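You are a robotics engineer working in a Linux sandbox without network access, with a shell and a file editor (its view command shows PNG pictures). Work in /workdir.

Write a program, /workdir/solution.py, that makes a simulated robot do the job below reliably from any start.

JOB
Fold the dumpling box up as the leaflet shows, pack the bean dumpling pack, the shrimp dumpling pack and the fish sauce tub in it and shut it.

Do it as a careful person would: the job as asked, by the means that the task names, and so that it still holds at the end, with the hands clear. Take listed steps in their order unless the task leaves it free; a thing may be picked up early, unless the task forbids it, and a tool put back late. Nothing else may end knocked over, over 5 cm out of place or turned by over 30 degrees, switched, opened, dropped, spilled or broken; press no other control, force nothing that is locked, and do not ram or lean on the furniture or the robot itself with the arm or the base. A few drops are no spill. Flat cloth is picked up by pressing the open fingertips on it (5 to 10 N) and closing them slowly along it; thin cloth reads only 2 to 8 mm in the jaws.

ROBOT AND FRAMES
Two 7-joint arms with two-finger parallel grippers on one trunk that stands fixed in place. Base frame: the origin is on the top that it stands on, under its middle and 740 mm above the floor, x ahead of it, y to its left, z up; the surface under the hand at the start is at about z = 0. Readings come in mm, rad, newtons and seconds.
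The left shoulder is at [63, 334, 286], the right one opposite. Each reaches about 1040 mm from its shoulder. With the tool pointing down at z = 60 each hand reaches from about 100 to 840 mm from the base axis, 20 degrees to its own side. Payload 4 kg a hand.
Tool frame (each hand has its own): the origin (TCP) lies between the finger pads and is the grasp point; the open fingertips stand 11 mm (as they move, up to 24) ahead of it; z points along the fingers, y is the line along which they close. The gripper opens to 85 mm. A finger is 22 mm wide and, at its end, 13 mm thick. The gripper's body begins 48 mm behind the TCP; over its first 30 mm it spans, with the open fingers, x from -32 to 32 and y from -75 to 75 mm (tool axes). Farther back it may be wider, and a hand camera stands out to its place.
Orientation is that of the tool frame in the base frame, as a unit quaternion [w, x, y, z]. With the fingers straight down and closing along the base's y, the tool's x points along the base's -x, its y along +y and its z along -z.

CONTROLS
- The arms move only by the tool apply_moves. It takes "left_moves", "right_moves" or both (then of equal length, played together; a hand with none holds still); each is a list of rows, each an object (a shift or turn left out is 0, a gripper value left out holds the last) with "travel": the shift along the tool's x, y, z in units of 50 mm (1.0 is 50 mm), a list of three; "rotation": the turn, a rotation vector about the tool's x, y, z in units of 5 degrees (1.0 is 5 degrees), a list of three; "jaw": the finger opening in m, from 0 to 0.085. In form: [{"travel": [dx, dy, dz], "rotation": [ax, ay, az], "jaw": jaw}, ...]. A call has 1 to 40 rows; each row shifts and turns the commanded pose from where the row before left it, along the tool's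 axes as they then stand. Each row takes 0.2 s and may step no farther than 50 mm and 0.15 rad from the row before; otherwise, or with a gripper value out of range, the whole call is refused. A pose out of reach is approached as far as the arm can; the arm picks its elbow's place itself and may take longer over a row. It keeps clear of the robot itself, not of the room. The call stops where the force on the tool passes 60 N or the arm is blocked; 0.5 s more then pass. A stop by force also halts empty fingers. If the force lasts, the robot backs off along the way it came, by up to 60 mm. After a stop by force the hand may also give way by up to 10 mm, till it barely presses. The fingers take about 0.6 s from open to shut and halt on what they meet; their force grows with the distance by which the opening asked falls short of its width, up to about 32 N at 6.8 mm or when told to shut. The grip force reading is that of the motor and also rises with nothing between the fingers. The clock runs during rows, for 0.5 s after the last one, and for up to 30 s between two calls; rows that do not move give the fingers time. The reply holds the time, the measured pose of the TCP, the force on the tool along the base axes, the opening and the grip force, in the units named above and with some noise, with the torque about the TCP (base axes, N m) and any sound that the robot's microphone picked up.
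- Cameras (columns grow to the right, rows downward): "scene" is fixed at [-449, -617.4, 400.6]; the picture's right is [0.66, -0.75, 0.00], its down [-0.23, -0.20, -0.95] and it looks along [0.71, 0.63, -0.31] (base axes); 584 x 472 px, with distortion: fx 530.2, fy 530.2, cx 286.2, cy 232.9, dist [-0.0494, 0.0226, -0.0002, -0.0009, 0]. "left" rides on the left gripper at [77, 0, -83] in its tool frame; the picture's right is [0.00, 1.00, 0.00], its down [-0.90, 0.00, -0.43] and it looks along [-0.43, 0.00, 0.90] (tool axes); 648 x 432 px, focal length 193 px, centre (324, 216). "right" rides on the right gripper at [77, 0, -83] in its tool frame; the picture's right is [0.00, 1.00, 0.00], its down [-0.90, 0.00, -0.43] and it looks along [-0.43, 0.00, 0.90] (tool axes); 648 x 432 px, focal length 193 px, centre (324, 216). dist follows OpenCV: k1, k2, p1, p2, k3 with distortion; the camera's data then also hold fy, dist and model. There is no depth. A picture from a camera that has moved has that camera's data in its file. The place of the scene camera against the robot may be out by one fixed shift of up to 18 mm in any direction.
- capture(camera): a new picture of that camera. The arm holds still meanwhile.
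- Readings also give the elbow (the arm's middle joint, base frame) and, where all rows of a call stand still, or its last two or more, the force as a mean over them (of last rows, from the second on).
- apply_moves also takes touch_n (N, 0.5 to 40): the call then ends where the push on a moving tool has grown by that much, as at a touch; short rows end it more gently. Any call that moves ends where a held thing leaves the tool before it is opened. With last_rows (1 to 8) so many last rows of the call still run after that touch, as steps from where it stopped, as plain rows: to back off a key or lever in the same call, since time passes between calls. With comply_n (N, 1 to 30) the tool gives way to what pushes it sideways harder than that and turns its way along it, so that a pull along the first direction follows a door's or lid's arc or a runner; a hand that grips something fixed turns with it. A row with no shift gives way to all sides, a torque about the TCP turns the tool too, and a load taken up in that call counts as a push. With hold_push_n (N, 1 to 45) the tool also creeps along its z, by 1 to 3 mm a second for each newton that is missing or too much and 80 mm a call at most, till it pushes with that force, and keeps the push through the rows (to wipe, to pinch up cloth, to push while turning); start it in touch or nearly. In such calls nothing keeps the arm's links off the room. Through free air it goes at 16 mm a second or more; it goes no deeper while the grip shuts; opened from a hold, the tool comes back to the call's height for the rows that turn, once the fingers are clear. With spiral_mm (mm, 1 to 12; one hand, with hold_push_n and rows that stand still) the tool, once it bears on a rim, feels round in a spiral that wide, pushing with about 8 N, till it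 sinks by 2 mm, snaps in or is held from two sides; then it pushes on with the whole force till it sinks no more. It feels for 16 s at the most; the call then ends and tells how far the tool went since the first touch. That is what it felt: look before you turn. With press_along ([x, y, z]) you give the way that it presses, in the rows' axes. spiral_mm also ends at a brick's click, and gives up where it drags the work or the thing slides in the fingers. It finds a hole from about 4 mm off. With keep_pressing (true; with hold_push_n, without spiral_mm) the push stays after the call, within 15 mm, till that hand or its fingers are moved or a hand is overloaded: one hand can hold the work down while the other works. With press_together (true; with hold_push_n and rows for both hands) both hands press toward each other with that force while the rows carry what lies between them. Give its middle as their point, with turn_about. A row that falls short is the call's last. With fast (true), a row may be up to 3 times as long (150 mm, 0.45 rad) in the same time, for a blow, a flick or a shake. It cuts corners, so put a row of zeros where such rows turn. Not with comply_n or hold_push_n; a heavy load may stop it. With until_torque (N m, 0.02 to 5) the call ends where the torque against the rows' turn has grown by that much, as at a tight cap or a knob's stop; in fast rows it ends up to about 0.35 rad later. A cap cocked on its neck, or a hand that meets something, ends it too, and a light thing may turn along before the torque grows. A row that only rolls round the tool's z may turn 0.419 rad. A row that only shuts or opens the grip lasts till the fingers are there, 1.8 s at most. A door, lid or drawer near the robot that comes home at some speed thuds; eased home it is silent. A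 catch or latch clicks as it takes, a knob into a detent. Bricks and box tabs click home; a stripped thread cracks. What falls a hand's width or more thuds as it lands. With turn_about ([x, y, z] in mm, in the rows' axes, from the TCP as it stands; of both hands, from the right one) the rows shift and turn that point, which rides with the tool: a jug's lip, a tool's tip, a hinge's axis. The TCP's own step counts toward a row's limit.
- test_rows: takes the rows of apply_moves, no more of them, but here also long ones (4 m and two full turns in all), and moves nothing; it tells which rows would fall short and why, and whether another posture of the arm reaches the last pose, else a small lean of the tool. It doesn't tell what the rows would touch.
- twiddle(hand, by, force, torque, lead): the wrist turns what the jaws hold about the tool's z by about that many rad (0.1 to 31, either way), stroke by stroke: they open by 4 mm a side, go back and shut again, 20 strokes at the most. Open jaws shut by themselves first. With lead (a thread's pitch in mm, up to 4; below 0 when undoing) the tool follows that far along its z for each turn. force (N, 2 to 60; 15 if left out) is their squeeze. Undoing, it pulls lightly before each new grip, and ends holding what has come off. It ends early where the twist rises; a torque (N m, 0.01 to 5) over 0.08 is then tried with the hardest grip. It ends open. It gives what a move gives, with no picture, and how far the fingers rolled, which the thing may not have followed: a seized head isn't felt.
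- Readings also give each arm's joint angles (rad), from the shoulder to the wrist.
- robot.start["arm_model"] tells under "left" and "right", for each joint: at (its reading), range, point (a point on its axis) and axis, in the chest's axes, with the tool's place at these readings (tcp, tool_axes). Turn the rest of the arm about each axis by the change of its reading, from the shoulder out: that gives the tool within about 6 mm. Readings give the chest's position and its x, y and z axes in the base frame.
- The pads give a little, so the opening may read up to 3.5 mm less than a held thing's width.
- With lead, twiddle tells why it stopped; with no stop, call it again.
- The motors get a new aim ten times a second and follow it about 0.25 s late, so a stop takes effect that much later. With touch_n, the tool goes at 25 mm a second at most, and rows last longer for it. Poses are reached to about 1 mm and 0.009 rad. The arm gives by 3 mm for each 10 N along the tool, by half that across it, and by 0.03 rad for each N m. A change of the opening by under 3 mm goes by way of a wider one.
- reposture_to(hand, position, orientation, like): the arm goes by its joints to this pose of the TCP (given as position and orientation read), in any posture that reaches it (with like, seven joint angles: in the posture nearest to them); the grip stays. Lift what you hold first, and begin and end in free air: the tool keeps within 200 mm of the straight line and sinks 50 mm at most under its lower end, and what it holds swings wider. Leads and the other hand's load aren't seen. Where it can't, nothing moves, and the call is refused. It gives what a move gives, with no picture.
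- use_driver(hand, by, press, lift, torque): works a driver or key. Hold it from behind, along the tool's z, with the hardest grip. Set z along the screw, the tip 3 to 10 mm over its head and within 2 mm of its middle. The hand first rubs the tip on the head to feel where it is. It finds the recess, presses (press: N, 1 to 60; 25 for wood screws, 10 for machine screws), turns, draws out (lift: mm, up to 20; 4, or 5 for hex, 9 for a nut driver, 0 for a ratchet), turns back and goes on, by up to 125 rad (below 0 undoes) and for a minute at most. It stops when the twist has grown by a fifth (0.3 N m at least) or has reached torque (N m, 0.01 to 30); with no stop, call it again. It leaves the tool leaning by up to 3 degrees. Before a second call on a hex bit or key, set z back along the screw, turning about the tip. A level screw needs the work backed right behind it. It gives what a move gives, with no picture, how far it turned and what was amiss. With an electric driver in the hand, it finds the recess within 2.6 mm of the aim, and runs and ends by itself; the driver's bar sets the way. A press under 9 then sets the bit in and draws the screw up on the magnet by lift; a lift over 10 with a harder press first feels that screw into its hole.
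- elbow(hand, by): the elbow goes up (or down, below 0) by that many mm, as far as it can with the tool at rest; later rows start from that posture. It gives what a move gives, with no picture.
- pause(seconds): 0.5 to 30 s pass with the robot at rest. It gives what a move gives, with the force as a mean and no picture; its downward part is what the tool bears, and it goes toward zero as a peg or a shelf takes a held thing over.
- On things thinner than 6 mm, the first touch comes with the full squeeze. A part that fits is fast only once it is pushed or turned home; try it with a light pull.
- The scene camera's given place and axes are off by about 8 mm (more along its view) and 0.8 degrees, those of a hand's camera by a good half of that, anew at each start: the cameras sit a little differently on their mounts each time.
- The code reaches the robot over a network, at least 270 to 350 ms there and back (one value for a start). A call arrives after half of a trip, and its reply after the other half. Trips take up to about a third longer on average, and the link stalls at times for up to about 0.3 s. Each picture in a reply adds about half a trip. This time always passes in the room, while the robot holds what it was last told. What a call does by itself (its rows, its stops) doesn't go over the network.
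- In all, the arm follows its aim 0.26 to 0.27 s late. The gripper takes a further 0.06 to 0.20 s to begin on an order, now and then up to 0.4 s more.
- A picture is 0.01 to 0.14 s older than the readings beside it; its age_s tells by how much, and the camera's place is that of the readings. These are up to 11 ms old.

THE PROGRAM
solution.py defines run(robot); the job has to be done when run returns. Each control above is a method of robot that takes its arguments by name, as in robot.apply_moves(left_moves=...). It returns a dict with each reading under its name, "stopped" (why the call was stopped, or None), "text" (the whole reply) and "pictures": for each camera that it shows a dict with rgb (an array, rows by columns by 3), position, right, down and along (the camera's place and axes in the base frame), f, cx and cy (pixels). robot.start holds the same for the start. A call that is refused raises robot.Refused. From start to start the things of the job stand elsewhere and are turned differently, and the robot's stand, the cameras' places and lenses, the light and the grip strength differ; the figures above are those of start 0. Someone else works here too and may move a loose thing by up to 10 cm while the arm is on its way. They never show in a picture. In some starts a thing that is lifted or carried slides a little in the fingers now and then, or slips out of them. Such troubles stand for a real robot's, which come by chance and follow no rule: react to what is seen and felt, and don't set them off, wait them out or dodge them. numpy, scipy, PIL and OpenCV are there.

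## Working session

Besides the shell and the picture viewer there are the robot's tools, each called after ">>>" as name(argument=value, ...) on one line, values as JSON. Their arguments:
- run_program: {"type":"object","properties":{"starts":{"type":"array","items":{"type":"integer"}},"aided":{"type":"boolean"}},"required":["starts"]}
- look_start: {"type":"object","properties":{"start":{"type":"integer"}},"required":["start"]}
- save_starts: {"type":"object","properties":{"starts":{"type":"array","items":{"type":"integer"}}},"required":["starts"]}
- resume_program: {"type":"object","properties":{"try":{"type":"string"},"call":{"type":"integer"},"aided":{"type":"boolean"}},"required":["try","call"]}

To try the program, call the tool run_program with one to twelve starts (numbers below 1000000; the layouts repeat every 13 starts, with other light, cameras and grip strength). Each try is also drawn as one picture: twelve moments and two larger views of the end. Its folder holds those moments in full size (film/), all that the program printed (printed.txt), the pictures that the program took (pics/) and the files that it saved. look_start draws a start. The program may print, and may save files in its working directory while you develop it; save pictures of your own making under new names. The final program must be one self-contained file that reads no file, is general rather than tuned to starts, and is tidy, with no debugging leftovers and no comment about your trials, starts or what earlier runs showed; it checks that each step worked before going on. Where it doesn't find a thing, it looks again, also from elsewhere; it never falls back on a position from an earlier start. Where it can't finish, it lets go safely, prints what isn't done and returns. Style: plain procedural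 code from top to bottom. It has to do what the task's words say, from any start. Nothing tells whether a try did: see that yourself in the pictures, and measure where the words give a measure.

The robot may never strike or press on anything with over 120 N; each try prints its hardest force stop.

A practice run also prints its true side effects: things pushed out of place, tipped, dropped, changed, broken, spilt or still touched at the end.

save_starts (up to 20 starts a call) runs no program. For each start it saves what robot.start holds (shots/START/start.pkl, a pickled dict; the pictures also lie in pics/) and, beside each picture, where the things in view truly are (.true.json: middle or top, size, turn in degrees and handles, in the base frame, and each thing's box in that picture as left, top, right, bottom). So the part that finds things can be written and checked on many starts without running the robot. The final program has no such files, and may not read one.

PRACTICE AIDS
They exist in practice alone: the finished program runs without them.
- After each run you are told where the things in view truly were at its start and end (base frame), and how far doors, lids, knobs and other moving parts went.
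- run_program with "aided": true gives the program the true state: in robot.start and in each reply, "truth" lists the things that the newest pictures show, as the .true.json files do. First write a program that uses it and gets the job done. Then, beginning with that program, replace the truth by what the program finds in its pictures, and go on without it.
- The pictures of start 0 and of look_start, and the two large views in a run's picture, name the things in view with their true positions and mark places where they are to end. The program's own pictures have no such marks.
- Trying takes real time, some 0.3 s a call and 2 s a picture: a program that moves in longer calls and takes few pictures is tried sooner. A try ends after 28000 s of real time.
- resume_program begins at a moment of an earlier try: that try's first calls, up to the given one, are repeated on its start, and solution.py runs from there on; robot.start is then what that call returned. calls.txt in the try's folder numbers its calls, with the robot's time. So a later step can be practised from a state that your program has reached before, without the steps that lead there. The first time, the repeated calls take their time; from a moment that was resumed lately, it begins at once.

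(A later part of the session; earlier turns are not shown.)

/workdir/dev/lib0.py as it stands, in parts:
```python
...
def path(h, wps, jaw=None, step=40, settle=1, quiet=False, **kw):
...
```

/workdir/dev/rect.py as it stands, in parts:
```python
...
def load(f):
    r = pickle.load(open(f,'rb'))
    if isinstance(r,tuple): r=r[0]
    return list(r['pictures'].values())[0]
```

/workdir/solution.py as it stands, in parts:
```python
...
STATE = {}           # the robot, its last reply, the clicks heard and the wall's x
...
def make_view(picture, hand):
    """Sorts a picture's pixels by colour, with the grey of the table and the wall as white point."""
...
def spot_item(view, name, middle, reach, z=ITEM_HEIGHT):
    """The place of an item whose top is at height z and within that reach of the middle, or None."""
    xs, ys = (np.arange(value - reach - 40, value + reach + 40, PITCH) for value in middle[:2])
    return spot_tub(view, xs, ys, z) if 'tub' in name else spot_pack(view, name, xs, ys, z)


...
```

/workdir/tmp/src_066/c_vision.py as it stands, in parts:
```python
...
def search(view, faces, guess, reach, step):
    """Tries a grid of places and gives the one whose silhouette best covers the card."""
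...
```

View /workdir/runs/068_start211/film.png

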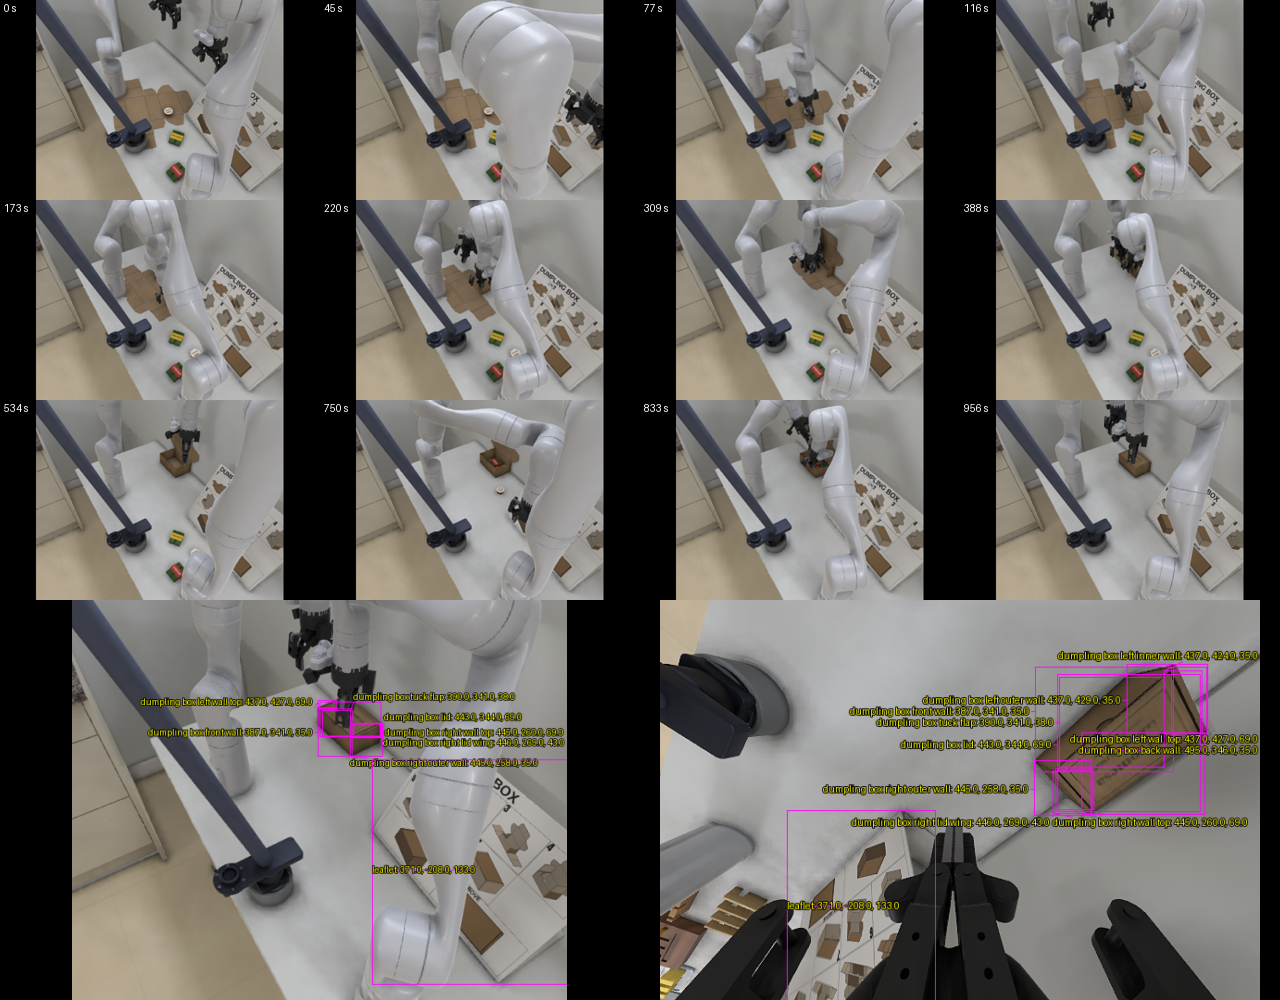

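```bash
cd /workdir && cat > dev/inbox.py <<'E'
import sys,glob,json,cv2,numpy as np
rows=[]
for d in sorted(glob.glob('/workdir/runs/%s_*'%sys.argv[1]),key=lambda d:int(d.split('start')[1])):
    seq=[];tiles=[]
    fs=sorted(glob.glob(d+'/pics/*_left.json'))[1:]
    for f in fs:
        j=json.load(open(f)); p=np.array(j['position']); a=np.array(j['along'])
        if 380<p[0] and p[1]>300 and 245<p[2]<275 and a[0]<-0.1: seq.append('B'); tiles.append(f)
        elif p[1]<0 and p[2]>305: seq.append('s')
        elif p[1]<200 and p[2]<240: seq.append('p')
        else: seq.append('.')
    print(d.split('/')[-1],''.join(seq))
    ims=[]
    for f in tiles:
        im=cv2.imread(f[:-4]+'png')[90:290,224:424]; im=np.clip(im*(130/im.mean()),0,255).astype(np.uint8); ims.append(im)
    ims=ims[-5:]; ims+= [np.zeros((200,200,3),np.uint8)]*(5-len(ims))
    r=cv2.resize(np.hstack(ims),(800,160)); cv2.putText(r,d.split('start')[1],(3,15),0,0.55,(0,255,255),2); rows.append(r)
if len(rows)%2: rows.append(rows[0]*0)
h=len(rows)//2
cv2.imwrite('/workdir/tmp/a.png',np.hstack([np.vstack(rows[:h]),np.vstack(rows[h:])]))
E
python3 dev/inbox.py 068
```

```text
068_start200 .............sp.sp.sp....
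068_start201 .............sp.sp.sp....
068_start202 .............sp.sp.sp..sp....
068_start203 .............sp.sp.sp....
068_start204 .............sp.sp.sp....
068_start205 .............sp.sp.sp....
068_start206 .............sp.sp.sp....
068_start207 .............sp.sp.sp....
068_start208 .............sp.sp.sp....
068_start209 .............sp.sp.sp..ss......
068_start210 .............sp.sp.sp..sp....
068_start211 ....sp..........sp.sp.sp..ss....s......
```

View /workdir/tmp/a.png

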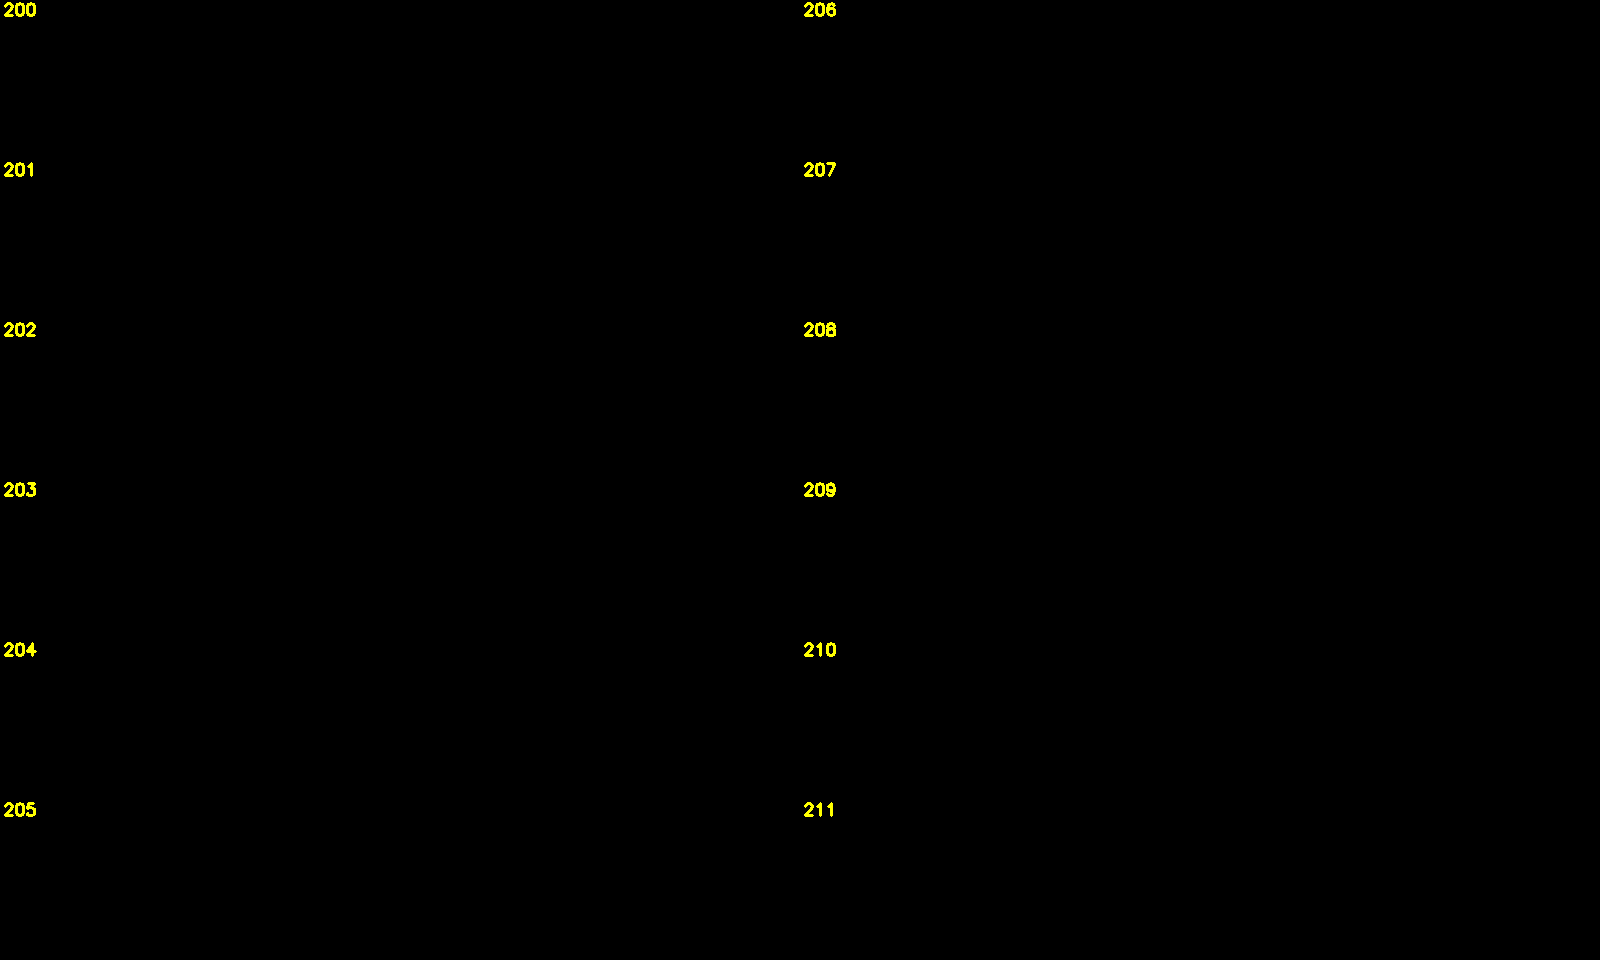

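```bash
cd /workdir && python3 - <<'E'
import glob,json,numpy as np
for f in sorted(glob.glob('runs/068_start209/pics/*_left.json'))[13:]:
    j=json.load(open(f)); print(f[-13:],np.round(j['position']),np.round(j['along'],2))
E
```

```text
242_left.json [366. 484. 322.] [ 0.   -0.43 -0.9 ]
248_left.json [  88. -142.  324.] [ 0.43  0.   -0.9 ]
250_left.json [ 230. -167.  195.] [-0.27 -0.47 -0.84]
266_left.json [332. 360. 239.] [ 0.57 -0.08 -0.82]
270_left.json [  82. -140.  321.] [ 0.43 -0.   -0.9 ]
272_left.json [  15. -124.  184.] [ 0.32 -0.54 -0.78]
287_left.json [332. 360. 239.] [ 0.57 -0.08 -0.82]
292_left.json [  82. -140.  322.] [ 0.43 -0.   -0.9 ]
294_left.json [  62. -104.  196.] [ 0.54 -0.   -0.84]
305_left.json [331. 360. 239.] [ 0.57 -0.08 -0.82]
307_left.json [395. 423. 252.] [ 0.16 -0.43 -0.89]
310_left.json [ 170. -167.  322.] [-0.    0.43 -0.9 ]
312_left.json [ 262. -174.  321.] [-0.4  -0.15 -0.9 ]
314_left.json [342. 136. 323.] [-0.4  -0.15 -0.9 ]
317_left.json [265. 222. 198.] [ 0.38 -0.38 -0.84]
330_left.json [332. 360. 239.] [ 0.57 -0.07 -0.82]
333_left.json [364. 482. 323.] [ 0.   -0.43 -0.9 ]
351_left.json [308. 497. 292.] [ 0.43 -0.   -0.9 ]
394_left.json [365. 485. 323.] [ 0.   -0.43 -0.9 ]
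```

```bash
cd /workdir && sed -i "s/if 380<p\[0\] and p\[1\]>300 and 245<p\[2\]<275 and a\[0\]<-0.1/if p[1]>300 and 232<p[2]<246 and a[0]>0.5/; s/\[90:290,224:424\]/[70:270,224:424]/" dev/inbox.py && python3 dev/inbox.py 068
```

```text
068_start200 .............spBspBspB...
068_start201 .............spBspBspB...
068_start202 .............spBspBspB.spB...
068_start203 .............spBspBspB...
068_start204 .............spBspBspB...
068_start205 .............spBspBspB...
068_start206 .............spBspBspB...
068_start207 .............spBspBspB...
068_start208 .............spBspBspB...
068_start209 .............spBspBspB.ss..B...
068_start210 .............spBspBspB.spB...
068_start211 ....sp..........spBspBspB.ss..B.s..B...
```

View /workdir/tmp/a.png

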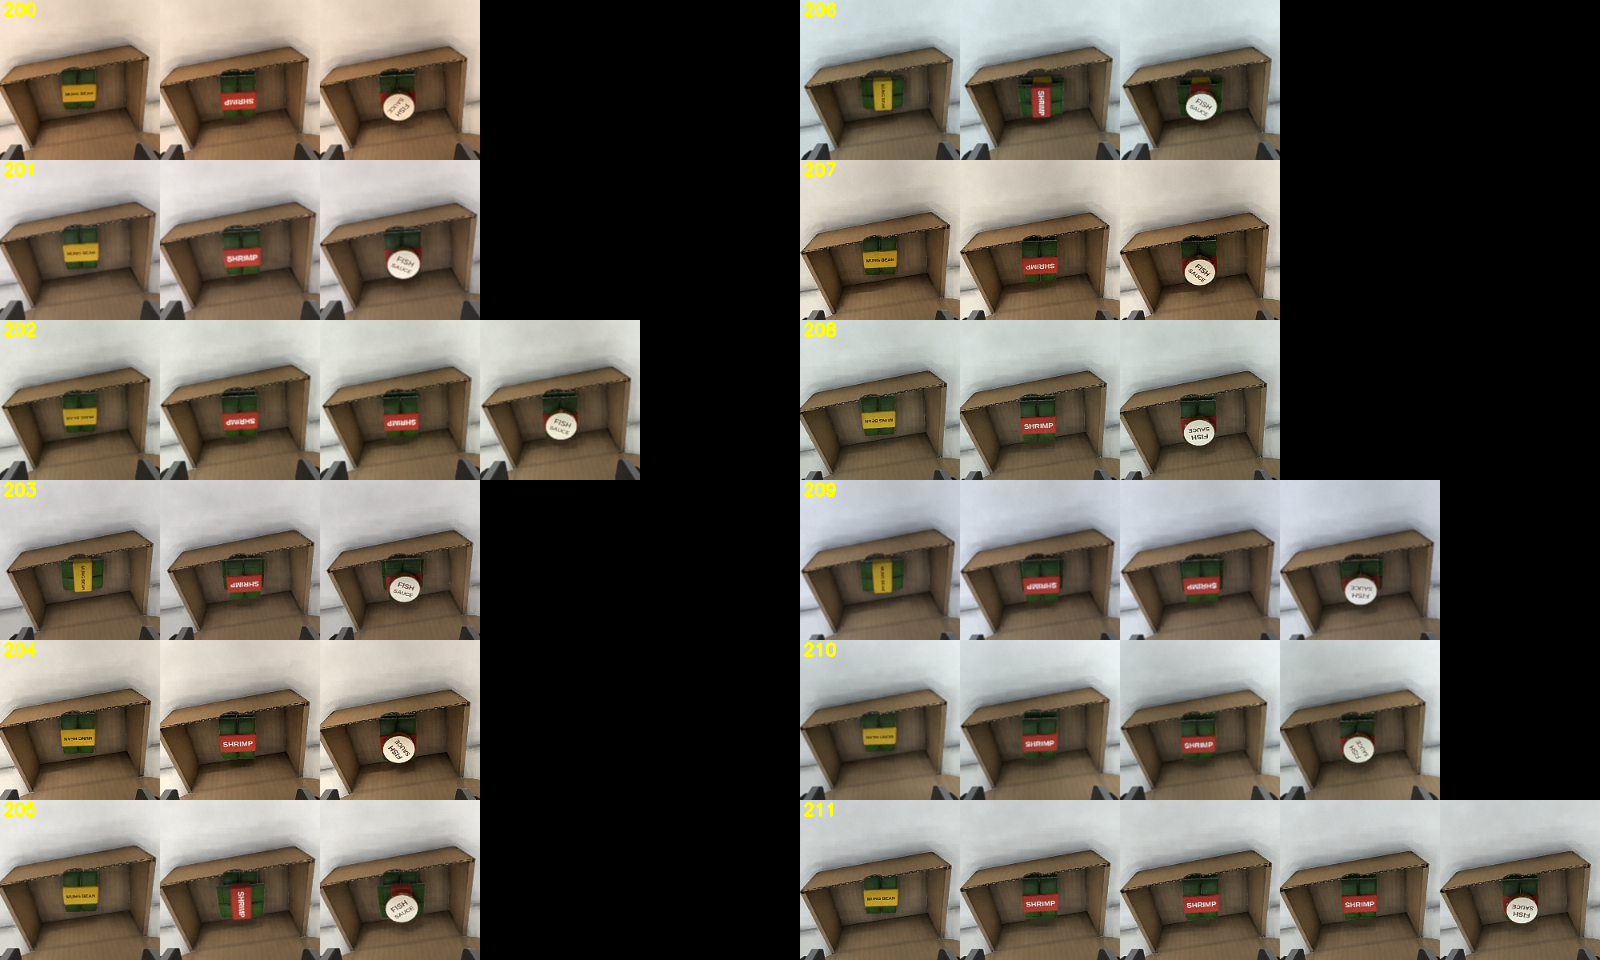

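```bash
cd /workdir && python3 - <<'E'
import glob,json,numpy as np,cv2,sys
sys.path.insert(0,'.')
import solution as S
for s in (202,209,210,211):
    d='runs/068_start%d'%s; print(s)
    S.STATE['wall']=450 if s%13==2 else 500
    for f in sorted(glob.glob(d+'/pics/*_left.json'))[1:]:
        j=json.load(open(f)); p=np.array(j['position'])
        if p[1]>300 or int(f[-13:-10])<200: continue
        j['rgb']=cv2.imread(f[:-4]+'png')[...,::-1]
        v=S.make_view(j,'left'); t=S.spot_item(v,'fish sauce tub',(170,-80),310)
        print('  ',f[-13:-10],np.round(p),None if t is None else np.round(t[:2]))
ims=[]
for d in sorted(glob.glob('runs/068_start*')):
    im=cv2.imread(sorted(glob.glob(d+'/pics/*_left.png'))[-1])[40:300,150:540]
    im=np.clip(im*(130/im.mean()),0,255).astype(np.uint8); cv2.putText(im,d[-3:],(3,15),0,0.55,(0,0,255),2); ims.append(im)
cv2.imwrite('tmp/a.png',np.vstack([np.hstack(ims[i:i+4]) for i in (0,4,8)]))
E
rm -rf __pycache__
```

```text
202
   252 [  82. -140.  322.] [193. -27.]
   254 [ -15. -132.  195.] [189. -25.]
   273 [  83. -139.  322.] [193. -27.]
   276 [ 267. -266.  197.] [199. -32.]
   294 [  82. -141.  320.] [193. -27.]
   296 [147.  61. 198.] [197. -21.]
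   313 [ 172. -167.  322.] [ 166. -106.]
   315 [  64. -104.  197.] [ 161. -103.]
209
   248 [  88. -142.  324.] [ 166. -104.]
   250 [ 230. -167.  195.] [ 160. -106.]
   270 [  82. -140.  321.] [ 166. -104.]
   272 [  15. -124.  184.] [ 167. -104.]
   292 [  82. -140.  322.] [ 166. -104.]
   294 [  62. -104.  196.] [ 168. -103.]
   310 [ 170. -167.  322.] None
   312 [ 262. -174.  321.] None
   314 [342. 136. 323.] [335. 151.]
   317 [265. 222. 198.] [342. 149.]
210
   252 [  88. -143.  323.] [  13. -233.]
   254 [ 148. -161.  197.] [  14. -224.]
   272 [  83. -140.  323.] [  13. -233.]
   275 [ 213. -124.  195.] None
   293 [  84. -139.  322.] [  13. -233.]
   295 [ -94. -169.  187.] [   9. -233.]
   311 [ 169. -168.  321.] [219. 112.]
   314 [168. 129. 215.] [217. 113.]
211
   277 [  86. -141.  320.] [ 191. -187.]
   279 [  89. -136.  195.] [ 191. -185.]
   297 [  86. -142.  322.] [ 191. -187.]
   300 [ 250. -186.  144.] [ 188. -187.]
   318 [  84. -142.  320.] [ 191. -187.]
   320 [ 139. -101.  196.] [ 191. -187.]
   337 [ 168. -164.  320.] None
   339 [ 261. -174.  322.] None
   341 [342. 138. 324.] [333. 147.]
   344 [263. 218. 199.] [335. 147.]
   360 [ 262. -174.  324.] None
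   362 [342. 139. 323.] [349. 151.]
   364 [278. 222. 197.] [352. 152.]
```

View /workdir/tmp/a.png

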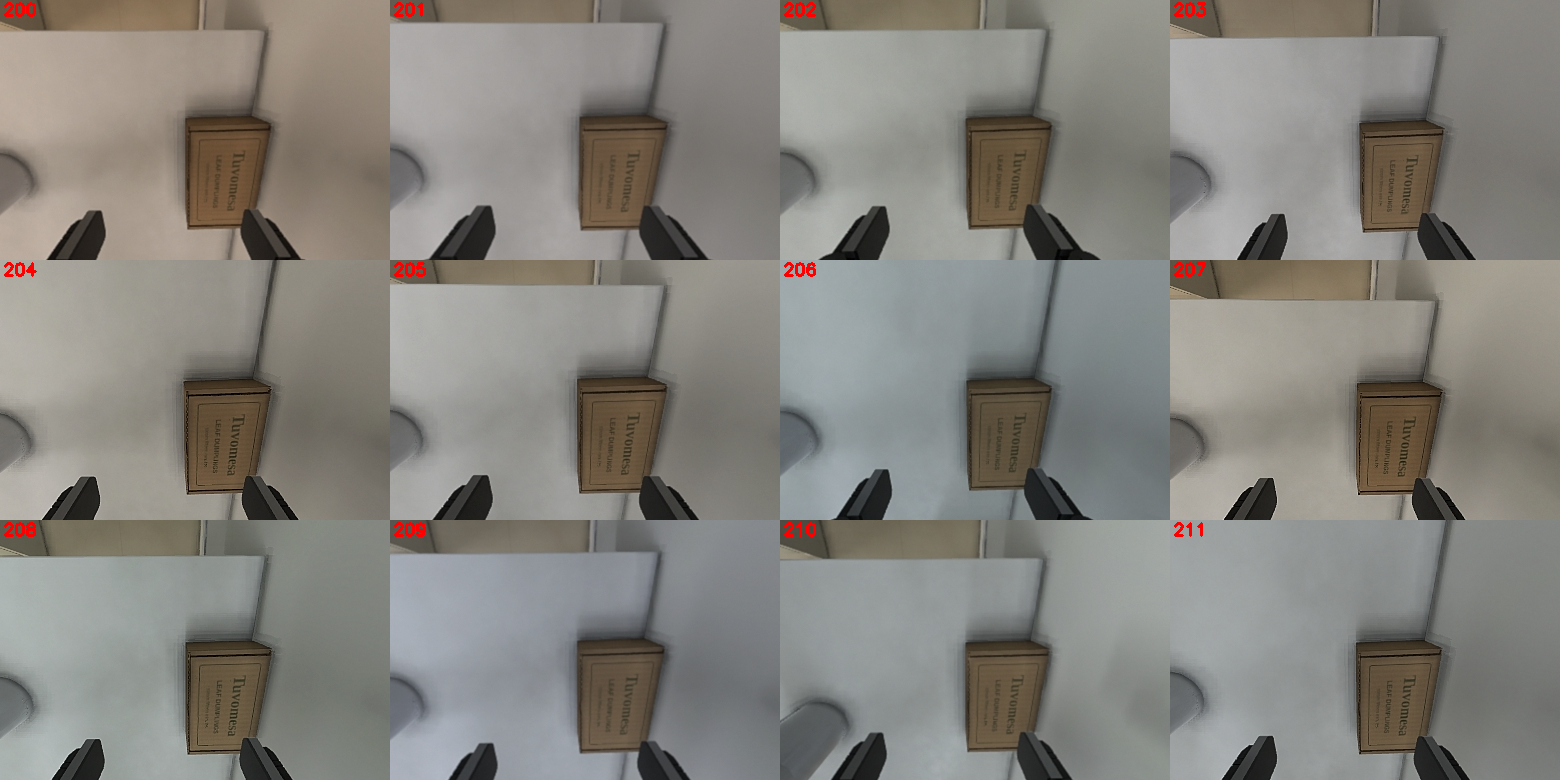

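```bash
cd /workdir && python3 - <<'E'
import glob,re
for d in sorted(glob.glob('runs/06[3-7]_*')+glob.glob('runs/056_*')):
    try: L=open(d+'/log.txt').read().split('\n')
    except: continue
    item=None;n=0
    for i,l in enumerate(L):
        m=re.match(r'  >> (bean|shrimp|tub)',l)
        if 'grip' in l and 'pick_up' in l: g=re.search(r' g([\d.]+)',l).group(1)
        if 'held thing' in l and re.search('pack_item|clear_blank',l):
            B=re.search(r'B\[([^\]]*)\]',l)
            print(d[5:],'grip',g,l.split()[2].split('/')[-1],re.search(r'\| (l .*?) g([\d.]+)',l).group(0)[:110])
E
```

```text
056_start29 grip 53.3 pack_item | l [ -80.7 -175.9   76.5] e[ -2.5  -2.6 -43.5] F[ 0.4 -0.5  0.3] g45.6
056_start29 grip 42.9 pack_item | l [-248.3 -315.8   76.6] e[-167.1 -146.1  -43.4] F[-0.9 -0.9  0.2] g36.0
056_start31 grip 43.5 pack_item | l [-158.3 -211.1   74.7] e[-83.5 -35.5 -45.3] F[-0.5 -1.4 -0.1] g39.3
056_start35 grip 42.7 pack_item | l [-230.9 -277.4   77.2] e[-156.2 -102.7  -42.8] F[-0.3 -0.1  0. ] g36.4
056_start36 grip 43.2 pack_item | l [-148.  -202.4   75. ] e[-72.  -28.2 -45. ] F[0.2 0.5 0. ] g36.0
063_start1027 grip 43.5 pick_up | l [-318.1 -463.1  128.3] e[-47.1 -27.8  -1.7] F[ 1.2 -0.2  0.2] g35.9
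063_start1094 grip 53.5 pack_item | l [-128.1 -235.5   75.9] e[-55.  -60.1 -44.1] F[-0.8  0.5 -0.6] g45.6
064_start1021 grip 43.6 pack_item | l [-265.1 -433.6  104.3] e[-190.  -260.4  -15.7] F[-0.3  0.2  0.2] g36.3
064_start1081 grip 53.6 pick_up | l [-264.4 -562.9   83.7] e[0.5 0.3 0.5] F[0.4 0.2 0.4] g45.7
064_start1081 grip 54.0 pick_up | l [-266.1 -562.6   84.2] e[-1.1 -0.1  0. ] F[-0.   0.1  0.6] g46.0
065_start1027 grip 53.9 pack_item | l [-260.7 -295.8   60.4] e[-182.8 -122.8  -59.6] F[-0.8 -0.5 -0.6] g46.3Traceback (most recent call last):
  File "<stdin>", line 11, in <module>
AttributeError: 'NoneType' object has no attribute 'group'
```

```bash
cd /workdir; cmp solution.py tmp/final_068.py && echo same
```

```text
same
```

>>> run_program(starts=[5000,5001,5002,5003,5004,5005,5006,5007,5008,5009,5010,5011])

```text
start 5000: the program ran to its end; ended at 811 s after 323 calls; force stops 0; side effects: none; picture: runs/069_start5000/film.png
truly, at the start (base frame, mm): dumpling box middle [74.0, 175.0, 1.0], turned -97.0 degrees; bean dumpling pack middle [161.0, -211.0, 9.0], turned 97.0 degrees; shrimp dumpling pack middle [18.0, -190.0, 9.0], turned 109.0 degrees; fish sauce tub middle [140.0, -99.0, 9.0], turned 84.0 degrees; leaflet middle [387.0, -250.0, 133.0], turned -93.0 degrees; dumpling box tuck flap middle [329.0, 142.0, 1.0], turned to -0.0 degrees (shut 90.0, open 0.0); dumpling box left lid wing middle [260.0, 255.0, 1.0], turned to 0.0 degrees (shut 90.0, open 0.0); dumpling box lid middle [247.0, 153.0, 1.0], turned to -0.0 degrees (shut 90.0, open 0.0); dumpling box right lid wing middle [234.0, 50.0, 1.0], turned to 0.0 degrees (shut 90.0, open 0.0); dumpling box left back ear middle [173.0, 270.0, 1.0], turned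 to 0.0 degrees (shut 90.0, open 0.0); dumpling box back wall middle [161.0, 164.0, 1.0], turned to -0.0 degrees (shut 90.0, open 0.0); dumpling box right back ear middle [146.0, 58.0, 1.0], turned to 0.0 degrees (shut 90.0, open 0.0); dumpling box left outer wall middle [89.0, 294.0, 1.0], turned to -0.0 degrees (shut 90.0, open 0.0)
truly, at the end (base frame, mm): dumpling box left wall top middle [440.0, 430.0, 69.0], turned to 89.3 degrees (shut 90.0, open 0.0); dumpling box lid middle [444.0, 346.0, 68.0], turned to 91.6 degrees (shut 90.0, open 0.0); dumpling box left lid wing middle [442.0, 421.0, 43.0], turned to 95.5 degrees (shut 90.0, open 0.0); dumpling box tuck flap middle [391.0, 345.0, 37.0], turned to 88.0 degrees (shut 90.0, open 0.0); dumpling box front wall middle [389.0, 344.0, 35.0], turned to 90.2 degrees (shut 90.0, open 0.0); dumpling box left inner wall middle [440.0, 427.0, 36.0], turned to 90.1 degrees (shut 90.0, open 0.0); dumpling box left outer wall middle [439.0, 432.0, 35.0], turned to 89.6 degrees (shut 90.0, open 0.0); dumpling box right wall top middle [445.0, 262.0, 69.0], turned to 90.4 degrees (shut 90.0, open 0.0); dumpling box back wall middle [496.0, 348.0, 35.0], turned to 89.2 degrees (shut 90.0, open 0.0); dumpling box right lid wing middle [446.0, 271.0, 43.0], turned to 95.7 degrees (shut 90.0, open 0.0); dumpling box right inner wall middle [445.0, 265.0, 36.0], turned to 89.0 degrees (shut 90.0, open 0.0); dumpling box right outer wall middle [445.0, 260.0, 35.0], turned to 89.6 degrees (shut 90.0, open 0.0); leaflet middle [387.0, -250.0, 133.0], turned -93.0 degrees
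truly, parts that move: dumpling box tuck flap turns from 90 (shut) to 0 (open) degrees: -0 at the start, -0 to 113.5 on the way, 88 at the end; dumpling box left lid wing turns from 90 (shut) to 0 (open) degrees: 0 at the start, 0 to 172 on the way, 95.5 at the end; dumpling box lid turns from 90 (shut) to 0 (open) degrees: -0 at the start, -1.9 to 91.6 on the way, 91.6 at the end; dumpling box right lid wing turns from 90 (shut) to 0 (open) degrees: 0 at the start, 0 to 172 on the way, 95.7 at the end; dumpling box left back ear turns from 90 (shut) to 0 (open) degrees: 0 at the start, 0 to 172 on the way, 89.5 at the end; dumpling box back wall turns from 90 (shut) to 0 (open) degrees: -0 at the start, -0.1 to 90.1 on the way, 89.2 at the end; dumpling box right back ear turns from 90 (shut) to 0 (open) degrees: 0 at the start, 0 to 172 on the way, 89.5 at the end; dumpling box left outer wall turns from 90 (shut) to 0 (open) degrees: -0 at the start, -0.3 to 90.4 on the way, 89.6 at the end
The box is folded, packed and shut.

start 5001: the program ran to its end; ended at 870 s after 341 calls; force stops 0; side effects: none; picture: runs/069_start5001/film.png
truly, at the start (base frame, mm): dumpling box middle [150.0, 163.0, 1.0], turned -70.0 degrees; bean dumpling pack middle [8.0, -183.0, 9.0], turned -171.0 degrees; dumpling box inside top [154.0, 164.0, 2.0], turned -70.0 degrees; shrimp dumpling pack middle [190.0, -103.0, 9.0], turned 21.0 degrees; fish sauce tub middle [102.0, -209.0, 9.0], turned 138.0 degrees; leaflet middle [370.0, -218.0, 133.0], turned -92.0 degrees; dumpling box tuck flap middle [391.0, 252.0, 1.0], turned to -0.0 degrees (shut 90.0, open 0.0); dumpling box right lid wing middle [349.0, 126.0, 1.0], turned to 0.0 degrees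 (shut 90.0, open 0.0); dumpling box lid middle [313.0, 223.0, 1.0], turned to -0.0 degrees (shut 90.0, open 0.0); dumpling box right back ear middle [268.0, 92.0, 1.0], turned to 0.0 degrees (shut 90.0, open 0.0); dumpling box back wall middle [232.0, 193.0, 1.0], turned to -0.0 degrees (shut 90.0, open 0.0); dumpling box left lid wing middle [278.0, 320.0, 1.0], turned to 0.0 degrees (shut 90.0, open 0.0); dumpling box right inner wall middle [216.0, -17.0, 1.0], turned to 0.0 degrees (shut 90.0, open 0.0); dumpling box left back ear middle [194.0, 293.0, 1.0], turned to 0.0 degrees (shut 90.0, open 0.0); dumpling box right outer wall middle [191.0, 50.0, 1.0], turned to -0.0 degrees (shut 90.0, open 0.0); dumpling box right wall top middle [204.0, 16.0, 1.0], turned to 0.0 degrees (shut 90.0, open 0.0)
truly, at the end (base frame, mm): dumpling box left wall top middle [438.0, 432.0, 69.0], turned to 89.9 degrees (shut 90.0, open 0.0); dumpling box lid middle [444.0, 348.0, 69.0], turned to 91.6 degrees (shut 90.0, open 0.0); dumpling box left lid wing middle [441.0, 423.0, 44.0], turned to 95.4 degrees (shut 90.0, open 0.0); dumpling box tuck flap middle [390.0, 346.0, 38.0], turned to 87.8 degrees (shut 90.0, open 0.0); dumpling box front wall middle [387.0, 346.0, 35.0], turned to 90.2 degrees (shut 90.0, open 0.0); dumpling box left inner wall middle [438.0, 429.0, 36.0], turned to 89.4 degrees (shut 90.0, open 0.0); dumpling box left outer wall middle [438.0, 434.0, 35.0], turned to 89.6 degrees (shut 90.0, open 0.0); dumpling box right wall top middle [443.0, 264.0, 69.0], turned to 89.5 degrees (shut 90.0, open 0.0); dumpling box back wall middle [495.0, 349.0, 35.0], turned to 88.2 degrees (shut 90.0, open 0.0); dumpling box right lid wing middle [445.0, 273.0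, 44.0], turned to 95.7 degrees (shut 90.0, open 0.0); dumpling box right inner wall middle [443.0, 267.0, 36.0], turned to 89.9 degrees (shut 90.0, open 0.0); dumpling box right outer wall middle [443.0, 262.0, 35.0], turned to 89.6 degrees (shut 90.0, open 0.0); leaflet middle [370.0, -218.0, 133.0], turned -92.0 degrees
truly, parts that move: dumpling box tuck flap turns from 90 (shut) to 0 (open) degrees: -0 at the start, -0 to 113.5 on the way, 87.8 at the end; dumpling box right lid wing turns from 90 (shut) to 0 (open) degrees: 0 at the start, 0 to 172 on the way, 95.7 at the end; dumpling box lid turns from 90 (shut) to 0 (open) degrees: -0 at the start, -2.5 to 91.7 on the way, 91.6 at the end; dumpling box right back ear turns from 90 (shut) to 0 (open) degrees: 0 at the start, 0 to 172 on the way, 89.5 at the end; dumpling box back wall turns from 90 (shut) to 0 (open) degrees: -0 at the start, -0.1 to 90.1 on the way, 88.2 at the end; dumpling box left lid wing turns from 90 (shut) to 0 (open) degrees: 0 at the start, 0 to 172 on the way, 95.4 at the end; dumpling box right inner wall turns from 90 (shut) to 0 (open) degrees: 0 at the start, 0 to 106.9 on the way, 89.9 at the end; dumpling box left back ear turns from 90 (shut) to 0 (open) degrees: 0 at the start, 0 to 172 on the way, 89.5 at the end
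The box is folded, packed and shut.

start 5002: the program ran to its end; ended at 797 s after 325 calls; force stops 0; side effects: none; picture: runs/069_start5002/film.png
truly, at the start (base frame, mm): dumpling box middle [144.0, 151.0, 1.0], turned -105.0 degrees; bean dumpling pack middle [27.0, -220.0, 9.0], turned -80.0 degrees; dumpling box inside top [147.0, 150.0, 2.0], turned -105.0 degrees; shrimp dumpling pack middle [147.0, -188.0, 9.0], turned 92.0 degrees; fish sauce tub middle [236.0, -163.0, 9.0], turned 120.0 degrees; leaflet middle [397.0, -276.0, 133.0], turned -90.0 degrees; dumpling box tuck flap middle [392.0, 84.0, 1.0], turned to -0.0 degrees (shut 90.0, open 0.0); dumpling box lid middle [311.0, 106.0, 1.0], turned to -0.0 degrees (shut 90.0, open 0.0); dumpling box right lid wing middle [285.0, 6.0, 1.0], turned to 0.0 degrees (shut 90.0, open 0.0); dumpling box left lid wing middle [339.0, 206.0, 1.0], turned to 0.0 degrees (shut 90.0, open 0.0); dumpling box back wall middle [228.0, 129.0, 1.0], turned to -0.0 degrees (shut 90.0, open 0.0); dumpling box right back ear middle [199.0, 26.0, 1.0], turned to 0.0 degrees (shut 90.0, open 0.0); dumpling box left back ear middle [254.0, 232.0, 1.0], turned to 0.0 degrees (shut 90.0, open 0.0); dumpling box right outer wall middle [112.0, 36.0, 1.0], turned to -0.0 degrees (shut 90.0, open 0.0); dumpling box left outer wall middle [175.0, 267.0, 1.0], turned to -0.0 degrees (shut 90.0, open 0.0); dumpling box right wall top middle [103.0, 0.0, 1.0], turned to 0.0 degrees (shut 90.0, open 0.0)
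truly, at the end (base frame, mm): dumpling box left wall top middle [441.0, 433.0, 69.0], turned to 90.5 degrees (shut 90.0, open 0.0); dumpling box lid middle [444.0, 349.0, 69.0], turned to 90.1 degrees (shut 90.0, open 0.0); dumpling box left lid wing middle [442.0, 423.0, 44.0], turned to 98.9 degrees (shut 90.0, open 0.0); dumpling box tuck flap middle [392.0, 348.0, 38.0], turned to 89.5 degrees (shut 90.0, open 0.0); dumpling box front wall middle [389.0, 348.0, 35.0], turned to 89.7 degrees (shut 90.0, open 0.0); dumpling box left inner wall middle [441.0, 430.0, 36.0], turned to 88.9 degrees (shut 90.0, open 0.0); dumpling box left outer wall middle [441.0, 435.0, 35.0], turned to 89.6 degrees (shut 90.0, open 0.0); dumpling box right wall top middle [445.0, 265.0, 69.0], turned to 88.4 degrees (shut 90.0, open 0.0); dumpling box back wall middle [496.0, 351.0, 35.0], turned to 90.0 degrees (shut 90.0, open 0.0); dumpling box right lid wing middle [446.0, 274.0, 43.0], turned to 95.6 degrees (shut 90.0, open 0.0); dumpling box right inner wall middle [445.0, 268.0, 36.0], turned to 91.0 degrees (shut 90.0, open 0.0); dumpling box right outer wall middle [445.0, 263.0, 35.0], turned to 89.6 degrees (shut 90.0, open 0.0)
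truly, parts that move: dumpling box tuck flap turns from 90 (shut) to 0 (open) degrees: -0 at the start, -0 to 113.2 on the way, 89.5 at the end; dumpling box lid turns from 90 (shut) to 0 (open) degrees: -0 at the start, -1.4 to 90.1 on the way, 90.1 at the end; dumpling box right lid wing turns from 90 (shut) to 0 (open) degrees: 0 at the start, 0 to 172 on the way, 95.6 at the end; dumpling box left lid wing turns from 90 (shut) to 0 (open) degrees: 0 at the start, 0 to 172 on the way, 98.9 at the end; dumpling box back wall turns from 90 (shut) to 0 (open) degrees: -0 at the start, -0.1 to 90.1 on the way, 90 at the end; dumpling box right back ear turns from 90 (shut) to 0 (open) degrees: 0 at the start, 0 to 172 on the way, 89.5 at the end; dumpling box left back ear turns from 90 (shut) to 0 (open) degrees: 0 at the start, 0 to 172 on the way, 89.5 at the end; dumpling box right outer wall turns from 90 (shut) to 0 (open) degrees: -0 at the start, -0.2 to 90.4 on the way, 89.6 at the end
The box is folded, packed and shut.

start 5003: the program ran to its end; ended at 798 s after 323 calls; force stops 0; side effects: none; picture: runs/069_start5003/film.png
truly, at the start (base frame, mm): dumpling box middle [188.0, 205.0, 1.0], turned -79.0 degrees; bean dumpling pack middle [66.0, -217.0, 9.0], turned 157.0 degrees; dumpling box inside top [192.0, 206.0, 2.0], turned -79.0 degrees; shrimp dumpling pack middle [113.0, -58.0, 9.0], turned 48.0 degrees; fish sauce tub middle [206.0, -122.0, 9.0], turned 9.0 degrees; leaflet middle [395.0, -143.0, 133.0], turned -91.0 degrees; dumpling box lid middle [359.0, 238.0, 1.0], turned to -0.0 degrees (shut 90.0, open 0.0); dumpling box tuck flap middle [441.0, 253.0, 1.0], turned to -0.0 degrees (shut 90.0,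 open 0.0); dumpling box left lid wing middle [340.0, 339.0, 1.0], turned to 0.0 degrees (shut 90.0, open 0.0); dumpling box right inner wall middle [225.0, 16.0, 1.0], turned to 0.0 degrees (shut 90.0, open 0.0); dumpling box back wall middle [274.0, 221.0, 1.0], turned to -0.0 degrees (shut 90.0, open 0.0); dumpling box right lid wing middle [379.0, 137.0, 1.0], turned to 0.0 degrees (shut 90.0, open 0.0); dumpling box right wall top middle [218.0, 51.0, 1.0], turned to 0.0 degrees (shut 90.0, open 0.0); dumpling box right back ear middle [293.0, 116.0, 1.0], turned to 0.0 degrees (shut 90.0, open 0.0); dumpling box left back ear middle [252.0, 326.0, 1.0], turned to 0.0 degrees (shut 90.0, open 0.0); dumpling box right outer wall middle [211.0, 87.0, 1.0], turned to -0.0 degrees (shut 90.0, open 0.0)
truly, at the end (base frame, mm): dumpling box left wall top middle [437.0, 426.0, 69.0], turned to 95.5 degrees (shut 90.0, open 0.0); dumpling box lid middle [443.0, 342.0, 69.0], turned to 91.0 degrees (shut 90.0, open 0.0); dumpling box left lid wing middle [440.0, 417.0, 44.0], turned to 95.5 degrees (shut 90.0, open 0.0); dumpling box tuck flap middle [390.0, 340.0, 39.0], turned to 88.6 degrees (shut 90.0, open 0.0); dumpling box front wall middle [387.0, 340.0, 35.0], turned to 90.1 degrees (shut 90.0, open 0.0); dumpling box left inner wall middle [437.0, 423.0, 35.0], turned to 83.9 degrees (shut 90.0, open 0.0); dumpling box left outer wall middle [437.0, 428.0, 35.0], turned to 89.6 degrees (shut 90.0, open 0.0); dumpling box right wall top middle [443.0, 259.0, 69.0], turned to 89.5 degrees (shut 90.0, open 0.0); dumpling box back wall middle [495.0, 344.0, 35.0], turned to 88.7 degrees (shut 90.0, open 0.0); dumpling box right lid wing middle [445.0, 267.0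, 44.0], turned to 95.4 degrees (shut 90.0, open 0.0); dumpling box right inner wall middle [443.0, 261.0, 36.0], turned to 89.9 degrees (shut 90.0, open 0.0); dumpling box right outer wall middle [444.0, 256.0, 35.0], turned to 89.6 degrees (shut 90.0, open 0.0); leaflet middle [395.0, -143.0, 133.0], turned -91.0 degrees
truly, parts that move: dumpling box lid turns from 90 (shut) to 0 (open) degrees: -0 at the start, -3.7 to 91 on the way, 91 at the end; dumpling box tuck flap turns from 90 (shut) to 0 (open) degrees: -0 at the start, -0 to 113.6 on the way, 88.6 at the end; dumpling box left lid wing turns from 90 (shut) to 0 (open) degrees: 0 at the start, 0 to 172 on the way, 95.5 at the end; dumpling box right inner wall turns from 90 (shut) to 0 (open) degrees: 0 at the start, -0.1 to 105.1 on the way, 89.9 at the end; dumpling box back wall turns from 90 (shut) to 0 (open) degrees: -0 at the start, -0.1 to 90.1 on the way, 88.7 at the end; dumpling box right lid wing turns from 90 (shut) to 0 (open) degrees: 0 at the start, 0 to 172 on the way, 95.4 at the end; dumpling box right wall top turns from 90 (shut) to 0 (open) degrees: 0 at the start, 0 to 103 on the way, 89.5 at the end; dumpling box right back ear turns from 90 (shut) to 0 (open) degrees: 0 at the start, 0 to 172 on the way, 89.5 at the end
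The box is folded, packed and shut.

start 5004: the program ran to its end; ended at 839 s after 340 calls; force stops 0; side effects: none; picture: runs/069_start5004/film.png
truly, at the start (base frame, mm): dumpling box middle [103.0, 153.0, 1.0], turned -83.0 degrees; bean dumpling pack middle [156.0, -285.0, 9.0], turned -176.0 degrees; dumpling box inside top [107.0, 154.0, 2.0], turned -83.0 degrees; shrimp dumpling pack middle [110.0, -155.0, 9.0], turned -179.0 degrees; fish sauce tub middle [203.0, -127.0, 9.0], turned 0.0 degrees; leaflet middle [387.0, -228.0, 133.0], turned -89.0 degrees; dumpling box right lid wing middle [289.0, 73.0, 1.0], turned to 0.0 degrees (shut 90.0, open 0.0); dumpling box tuck flap middle [358.0, 185.0, 1.0], turned to -0.0 degrees (shut 90.0, open 0.0); dumpling box lid middle [276.0, 175.0, 1.0], turned to -0.0 degrees (shut 90.0, open 0.0); dumpling box right back ear middle [202.0, 58.0, 1.0], turned to 0.0 degrees (shut 90.0, open 0.0); dumpling box back wall middle [190.0, 164.0, 1.0], turned to -0.0 degrees (shut 90.0, open 0.0); dumpling box left lid wing middle [263.0, 277.0, 1.0], turned to 0.0 degrees (shut 90.0, open 0.0); dumpling box right outer wall middle [118.0, 34.0, 1.0], turned to -0.0 degrees (shut 90.0, open 0.0); dumpling box right wall top middle [123.0, -2.0, 1.0], turned to 0.0 degrees (shut 90.0, open 0.0); dumpling box right inner wall middle [127.0, -37.0, 1.0], turned to 0.0 degrees (shut 90.0, open 0.0); dumpling box left back ear middle [175.0, 270.0, 1.0], turned to 0.0 degrees (shut 90.0, open 0.0)
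truly, at the end (base frame, mm): dumpling box left wall top middle [440.0, 426.0, 69.0], turned to 91.4 degrees (shut 90.0, open 0.0); dumpling box lid middle [444.0, 343.0, 68.0], turned to 90.9 degrees (shut 90.0, open 0.0); dumpling box left lid wing middle [442.0, 418.0, 43.0], turned to 95.1 degrees (shut 90.0, open 0.0); dumpling box tuck flap middle [392.0, 341.0, 37.0], turned to 88.8 degrees (shut 90.0, open 0.0); dumpling box front wall middle [390.0, 341.0, 35.0], turned to 90.3 degrees (shut 90.0, open 0.0); dumpling box left inner wall middle [440.0, 423.0, 35.0], turned to 88.0 degrees (shut 90.0, open 0.0); dumpling box left outer wall middle [440.0, 429.0, 35.0], turned to 89.6 degrees (shut 90.0, open 0.0); dumpling box right wall top middle [445.0, 259.0, 69.0], turned to 89.9 degrees (shut 90.0, open 0.0); dumpling box back wall middle [496.0, 344.0, 35.0], turned to 90.0 degrees (shut 90.0, open 0.0); dumpling box right lid wing middle [446.0, 268.0, 43.0], turned to 95.8 degrees (shut 90.0, open 0.0); dumpling box right inner wall middle [445.0, 262.0, 36.0], turned to 89.4 degrees (shut 90.0, open 0.0); dumpling box right outer wall middle [445.0, 257.0, 35.0], turned to 89.6 degrees (shut 90.0, open 0.0); leaflet middle [387.0, -228.0, 133.0], turned -89.0 degrees
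truly, parts that move: dumpling box right lid wing turns from 90 (shut) to 0 (open) degrees: 0 at the start, 0 to 172 on the way, 95.8 at the end; dumpling box tuck flap turns from 90 (shut) to 0 (open) degrees: -0 at the start, -0 to 113.4 on the way, 88.8 at the end; dumpling box lid turns from 90 (shut) to 0 (open) degrees: -0 at the start, -2.2 to 90.9 on the way, 90.9 at the end; dumpling box right back ear turns from 90 (shut) to 0 (open) degrees: 0 at the start, 0 to 172 on the way, 89.5 at the end; dumpling box back wall turns from 90 (shut) to 0 (open) degrees: -0 at the start, -0.1 to 90.1 on the way, 90 at the end; dumpling box left lid wing turns from 90 (shut) to 0 (open) degrees: 0 at the start, 0 to 172 on the way, 95.1 at the end; dumpling box right outer wall turns from 90 (shut) to 0 (open) degrees: -0 at the start, -1.2 to 90.4 on the way, 89.6 at the end; dumpling box right wall top turns from 90 (shut) to 0 (open) degrees: 0 at the start, -0.2 to 103.1 on the way, 89.9 at the end
The box is folded, packed and shut.

start 5005: the program ran to its end; ended at 874 s after 344 calls; force stops 0; side effects: order box left dust is still touched; picture: runs/069_start5005/film.png
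truly, at the start (base frame, mm): dumpling box middle [168.0, 161.0, 1.0], turned -90.0 degrees; bean dumpling pack middle [183.0, -280.0, 9.0], turned 75.0 degrees; dumpling box inside top [172.0, 161.0, 2.0], turned -90.0 degrees; shrimp dumpling pack middle [122.0, -185.0, 9.0], turned 179.0 degrees; fish sauce tub middle [15.0, -201.0, 9.0], turned -102.0 degrees; leaflet middle [393.0, -228.0, 133.0], turned -89.0 degrees; dumpling box right lid wing middle [342.0, 58.0, 1.0], turned to 0.0 degrees (shut 90.0, open 0.0); dumpling box lid middle [341.0, 161.0, 1.0], turned to -0.0 degrees (shut 90.0, open 0.0); dumpling box tuck flap middle [425.0, 162.0, 1.0], turned to -0.0 degrees (shut 90.0, open 0.0); dumpling box right back ear middle [254.0, 54.0, 1.0], turned to 0.0 degrees (shut 90.0, open 0.0); dumpling box back wall middle [255.0, 161.0, 1.0], turned to -0.0 degrees (shut 90.0, open 0.0); dumpling box left lid wing middle [342.0, 264.0, 1.0], turned to 0.0 degrees (shut 90.0, open 0.0); dumpling box right outer wall middle [168.0, 41.0, 1.0], turned to -0.0 degrees (shut 90.0, open 0.0); dumpling box right wall top middle [168.0, 4.0, 1.0], turned to 0.0 degrees (shut 90.0, open 0.0); dumpling box right inner wall middle [168.0, -32.0, 1.0], turned to 0.0 degrees (shut 90.0, open 0.0); dumpling box left back ear middle [253.0, 268.0, 1.0], turned to 0.0 degrees (shut 90.0, open 0.0)
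truly, at the end (base frame, mm): dumpling box middle [443.0, 275.0, 1.0], turned -90.0 degrees; bean dumpling pack middle [448.0, 283.0, 11.0], turned 171.0 degrees; dumpling box inside top [447.0, 275.0, 2.0], turned -90.0 degrees; shrimp dumpling pack middle [451.0, 281.0, 28.0], turned 170.0 degrees; fish sauce tub middle [451.0, 282.0, 46.0], turned 2.0 degrees; dumpling box left wall top middle [443.0, 359.0, 69.0], turned to 90.2 degrees (shut 90.0, open 0.0); dumpling box left lid wing middle [440.0, 353.0, 65.0], turned to 90.1 degrees (shut 90.0, open 0.0); dumpling box left outer wall middle [443.0, 361.0, 35.0], turned to 89.6 degrees (shut 90.0, open 0.0); dumpling box left inner wall middle [443.0, 357.0, 36.0], turned to 90.1 degrees (shut 90.0, open 0.0); dumpling box tuck flap middle [373.0, 275.0, 119.0], turned to 2.9 degrees (shut 90.0, open 0.0); dumpling box lid middle [451.0, 275.0, 89.0], turned to 70.0 degrees (shut 90.0, open 0.0); dumpling box front wall middle [390.0, 275.0, 35.0], turned to 90.8 degrees (shut 90.0, open 0.0); dumpling box back wall middle [498.0, 275.0, 35.0], turned to 87.7 degrees (shut 90.0, open 0.0); dumpling box right lid wing middle [440.0, 200.0, 65.0], turned to 94.2 degrees (shut 90.0, open 0.0); dumpling box right wall top middle [443.0, 191.0, 69.0], turned to 89.7 degrees (shut 90.0, open 0.0); dumpling box right inner wall middle [443.0, 194.0, 36.0], turned to 89.7 degrees (shut 90.0, open 0.0)
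truly, parts that move: dumpling box right lid wing turns from 90 (shut) to 0 (open) degrees: 0 at the start, 0 to 172 on the way, 94.2 at the end; dumpling box lid turns from 90 (shut) to 0 (open) degrees: -0 at the start, -1.3 to 77.9 on the way, 70 at the end; dumpling box tuck flap turns from 90 (shut) to 0 (open) degrees: -0 at the start, -13.8 to 84.7 on the way, 2.9 at the end; dumpling box right back ear turns from 90 (shut) to 0 (open) degrees: 0 at the start, 0 to 172 on the way, 89.5 at the end; dumpling box back wall turns from 90 (shut) to 0 (open) degrees: -0 at the start, -0.1 to 90.1 on the way, 87.7 at the end; dumpling box left lid wing turns from 90 (shut) to 0 (open) degrees: 0 at the start, 0 to 172 on the way, 90.1 at the end; dumpling box right outer wall turns from 90 (shut) to 0 (open) degrees: -0 at the start, -0 to 90.4 on the way, 89.6 at the end; dumpling box right wall top turns from 90 (shut) to 0 (open) degrees: 0 at the start, 0 to 102.8 on the way, 89.7 at the end
Stopped: something in the box keeps the lid from shutting. Not done: shut the lid

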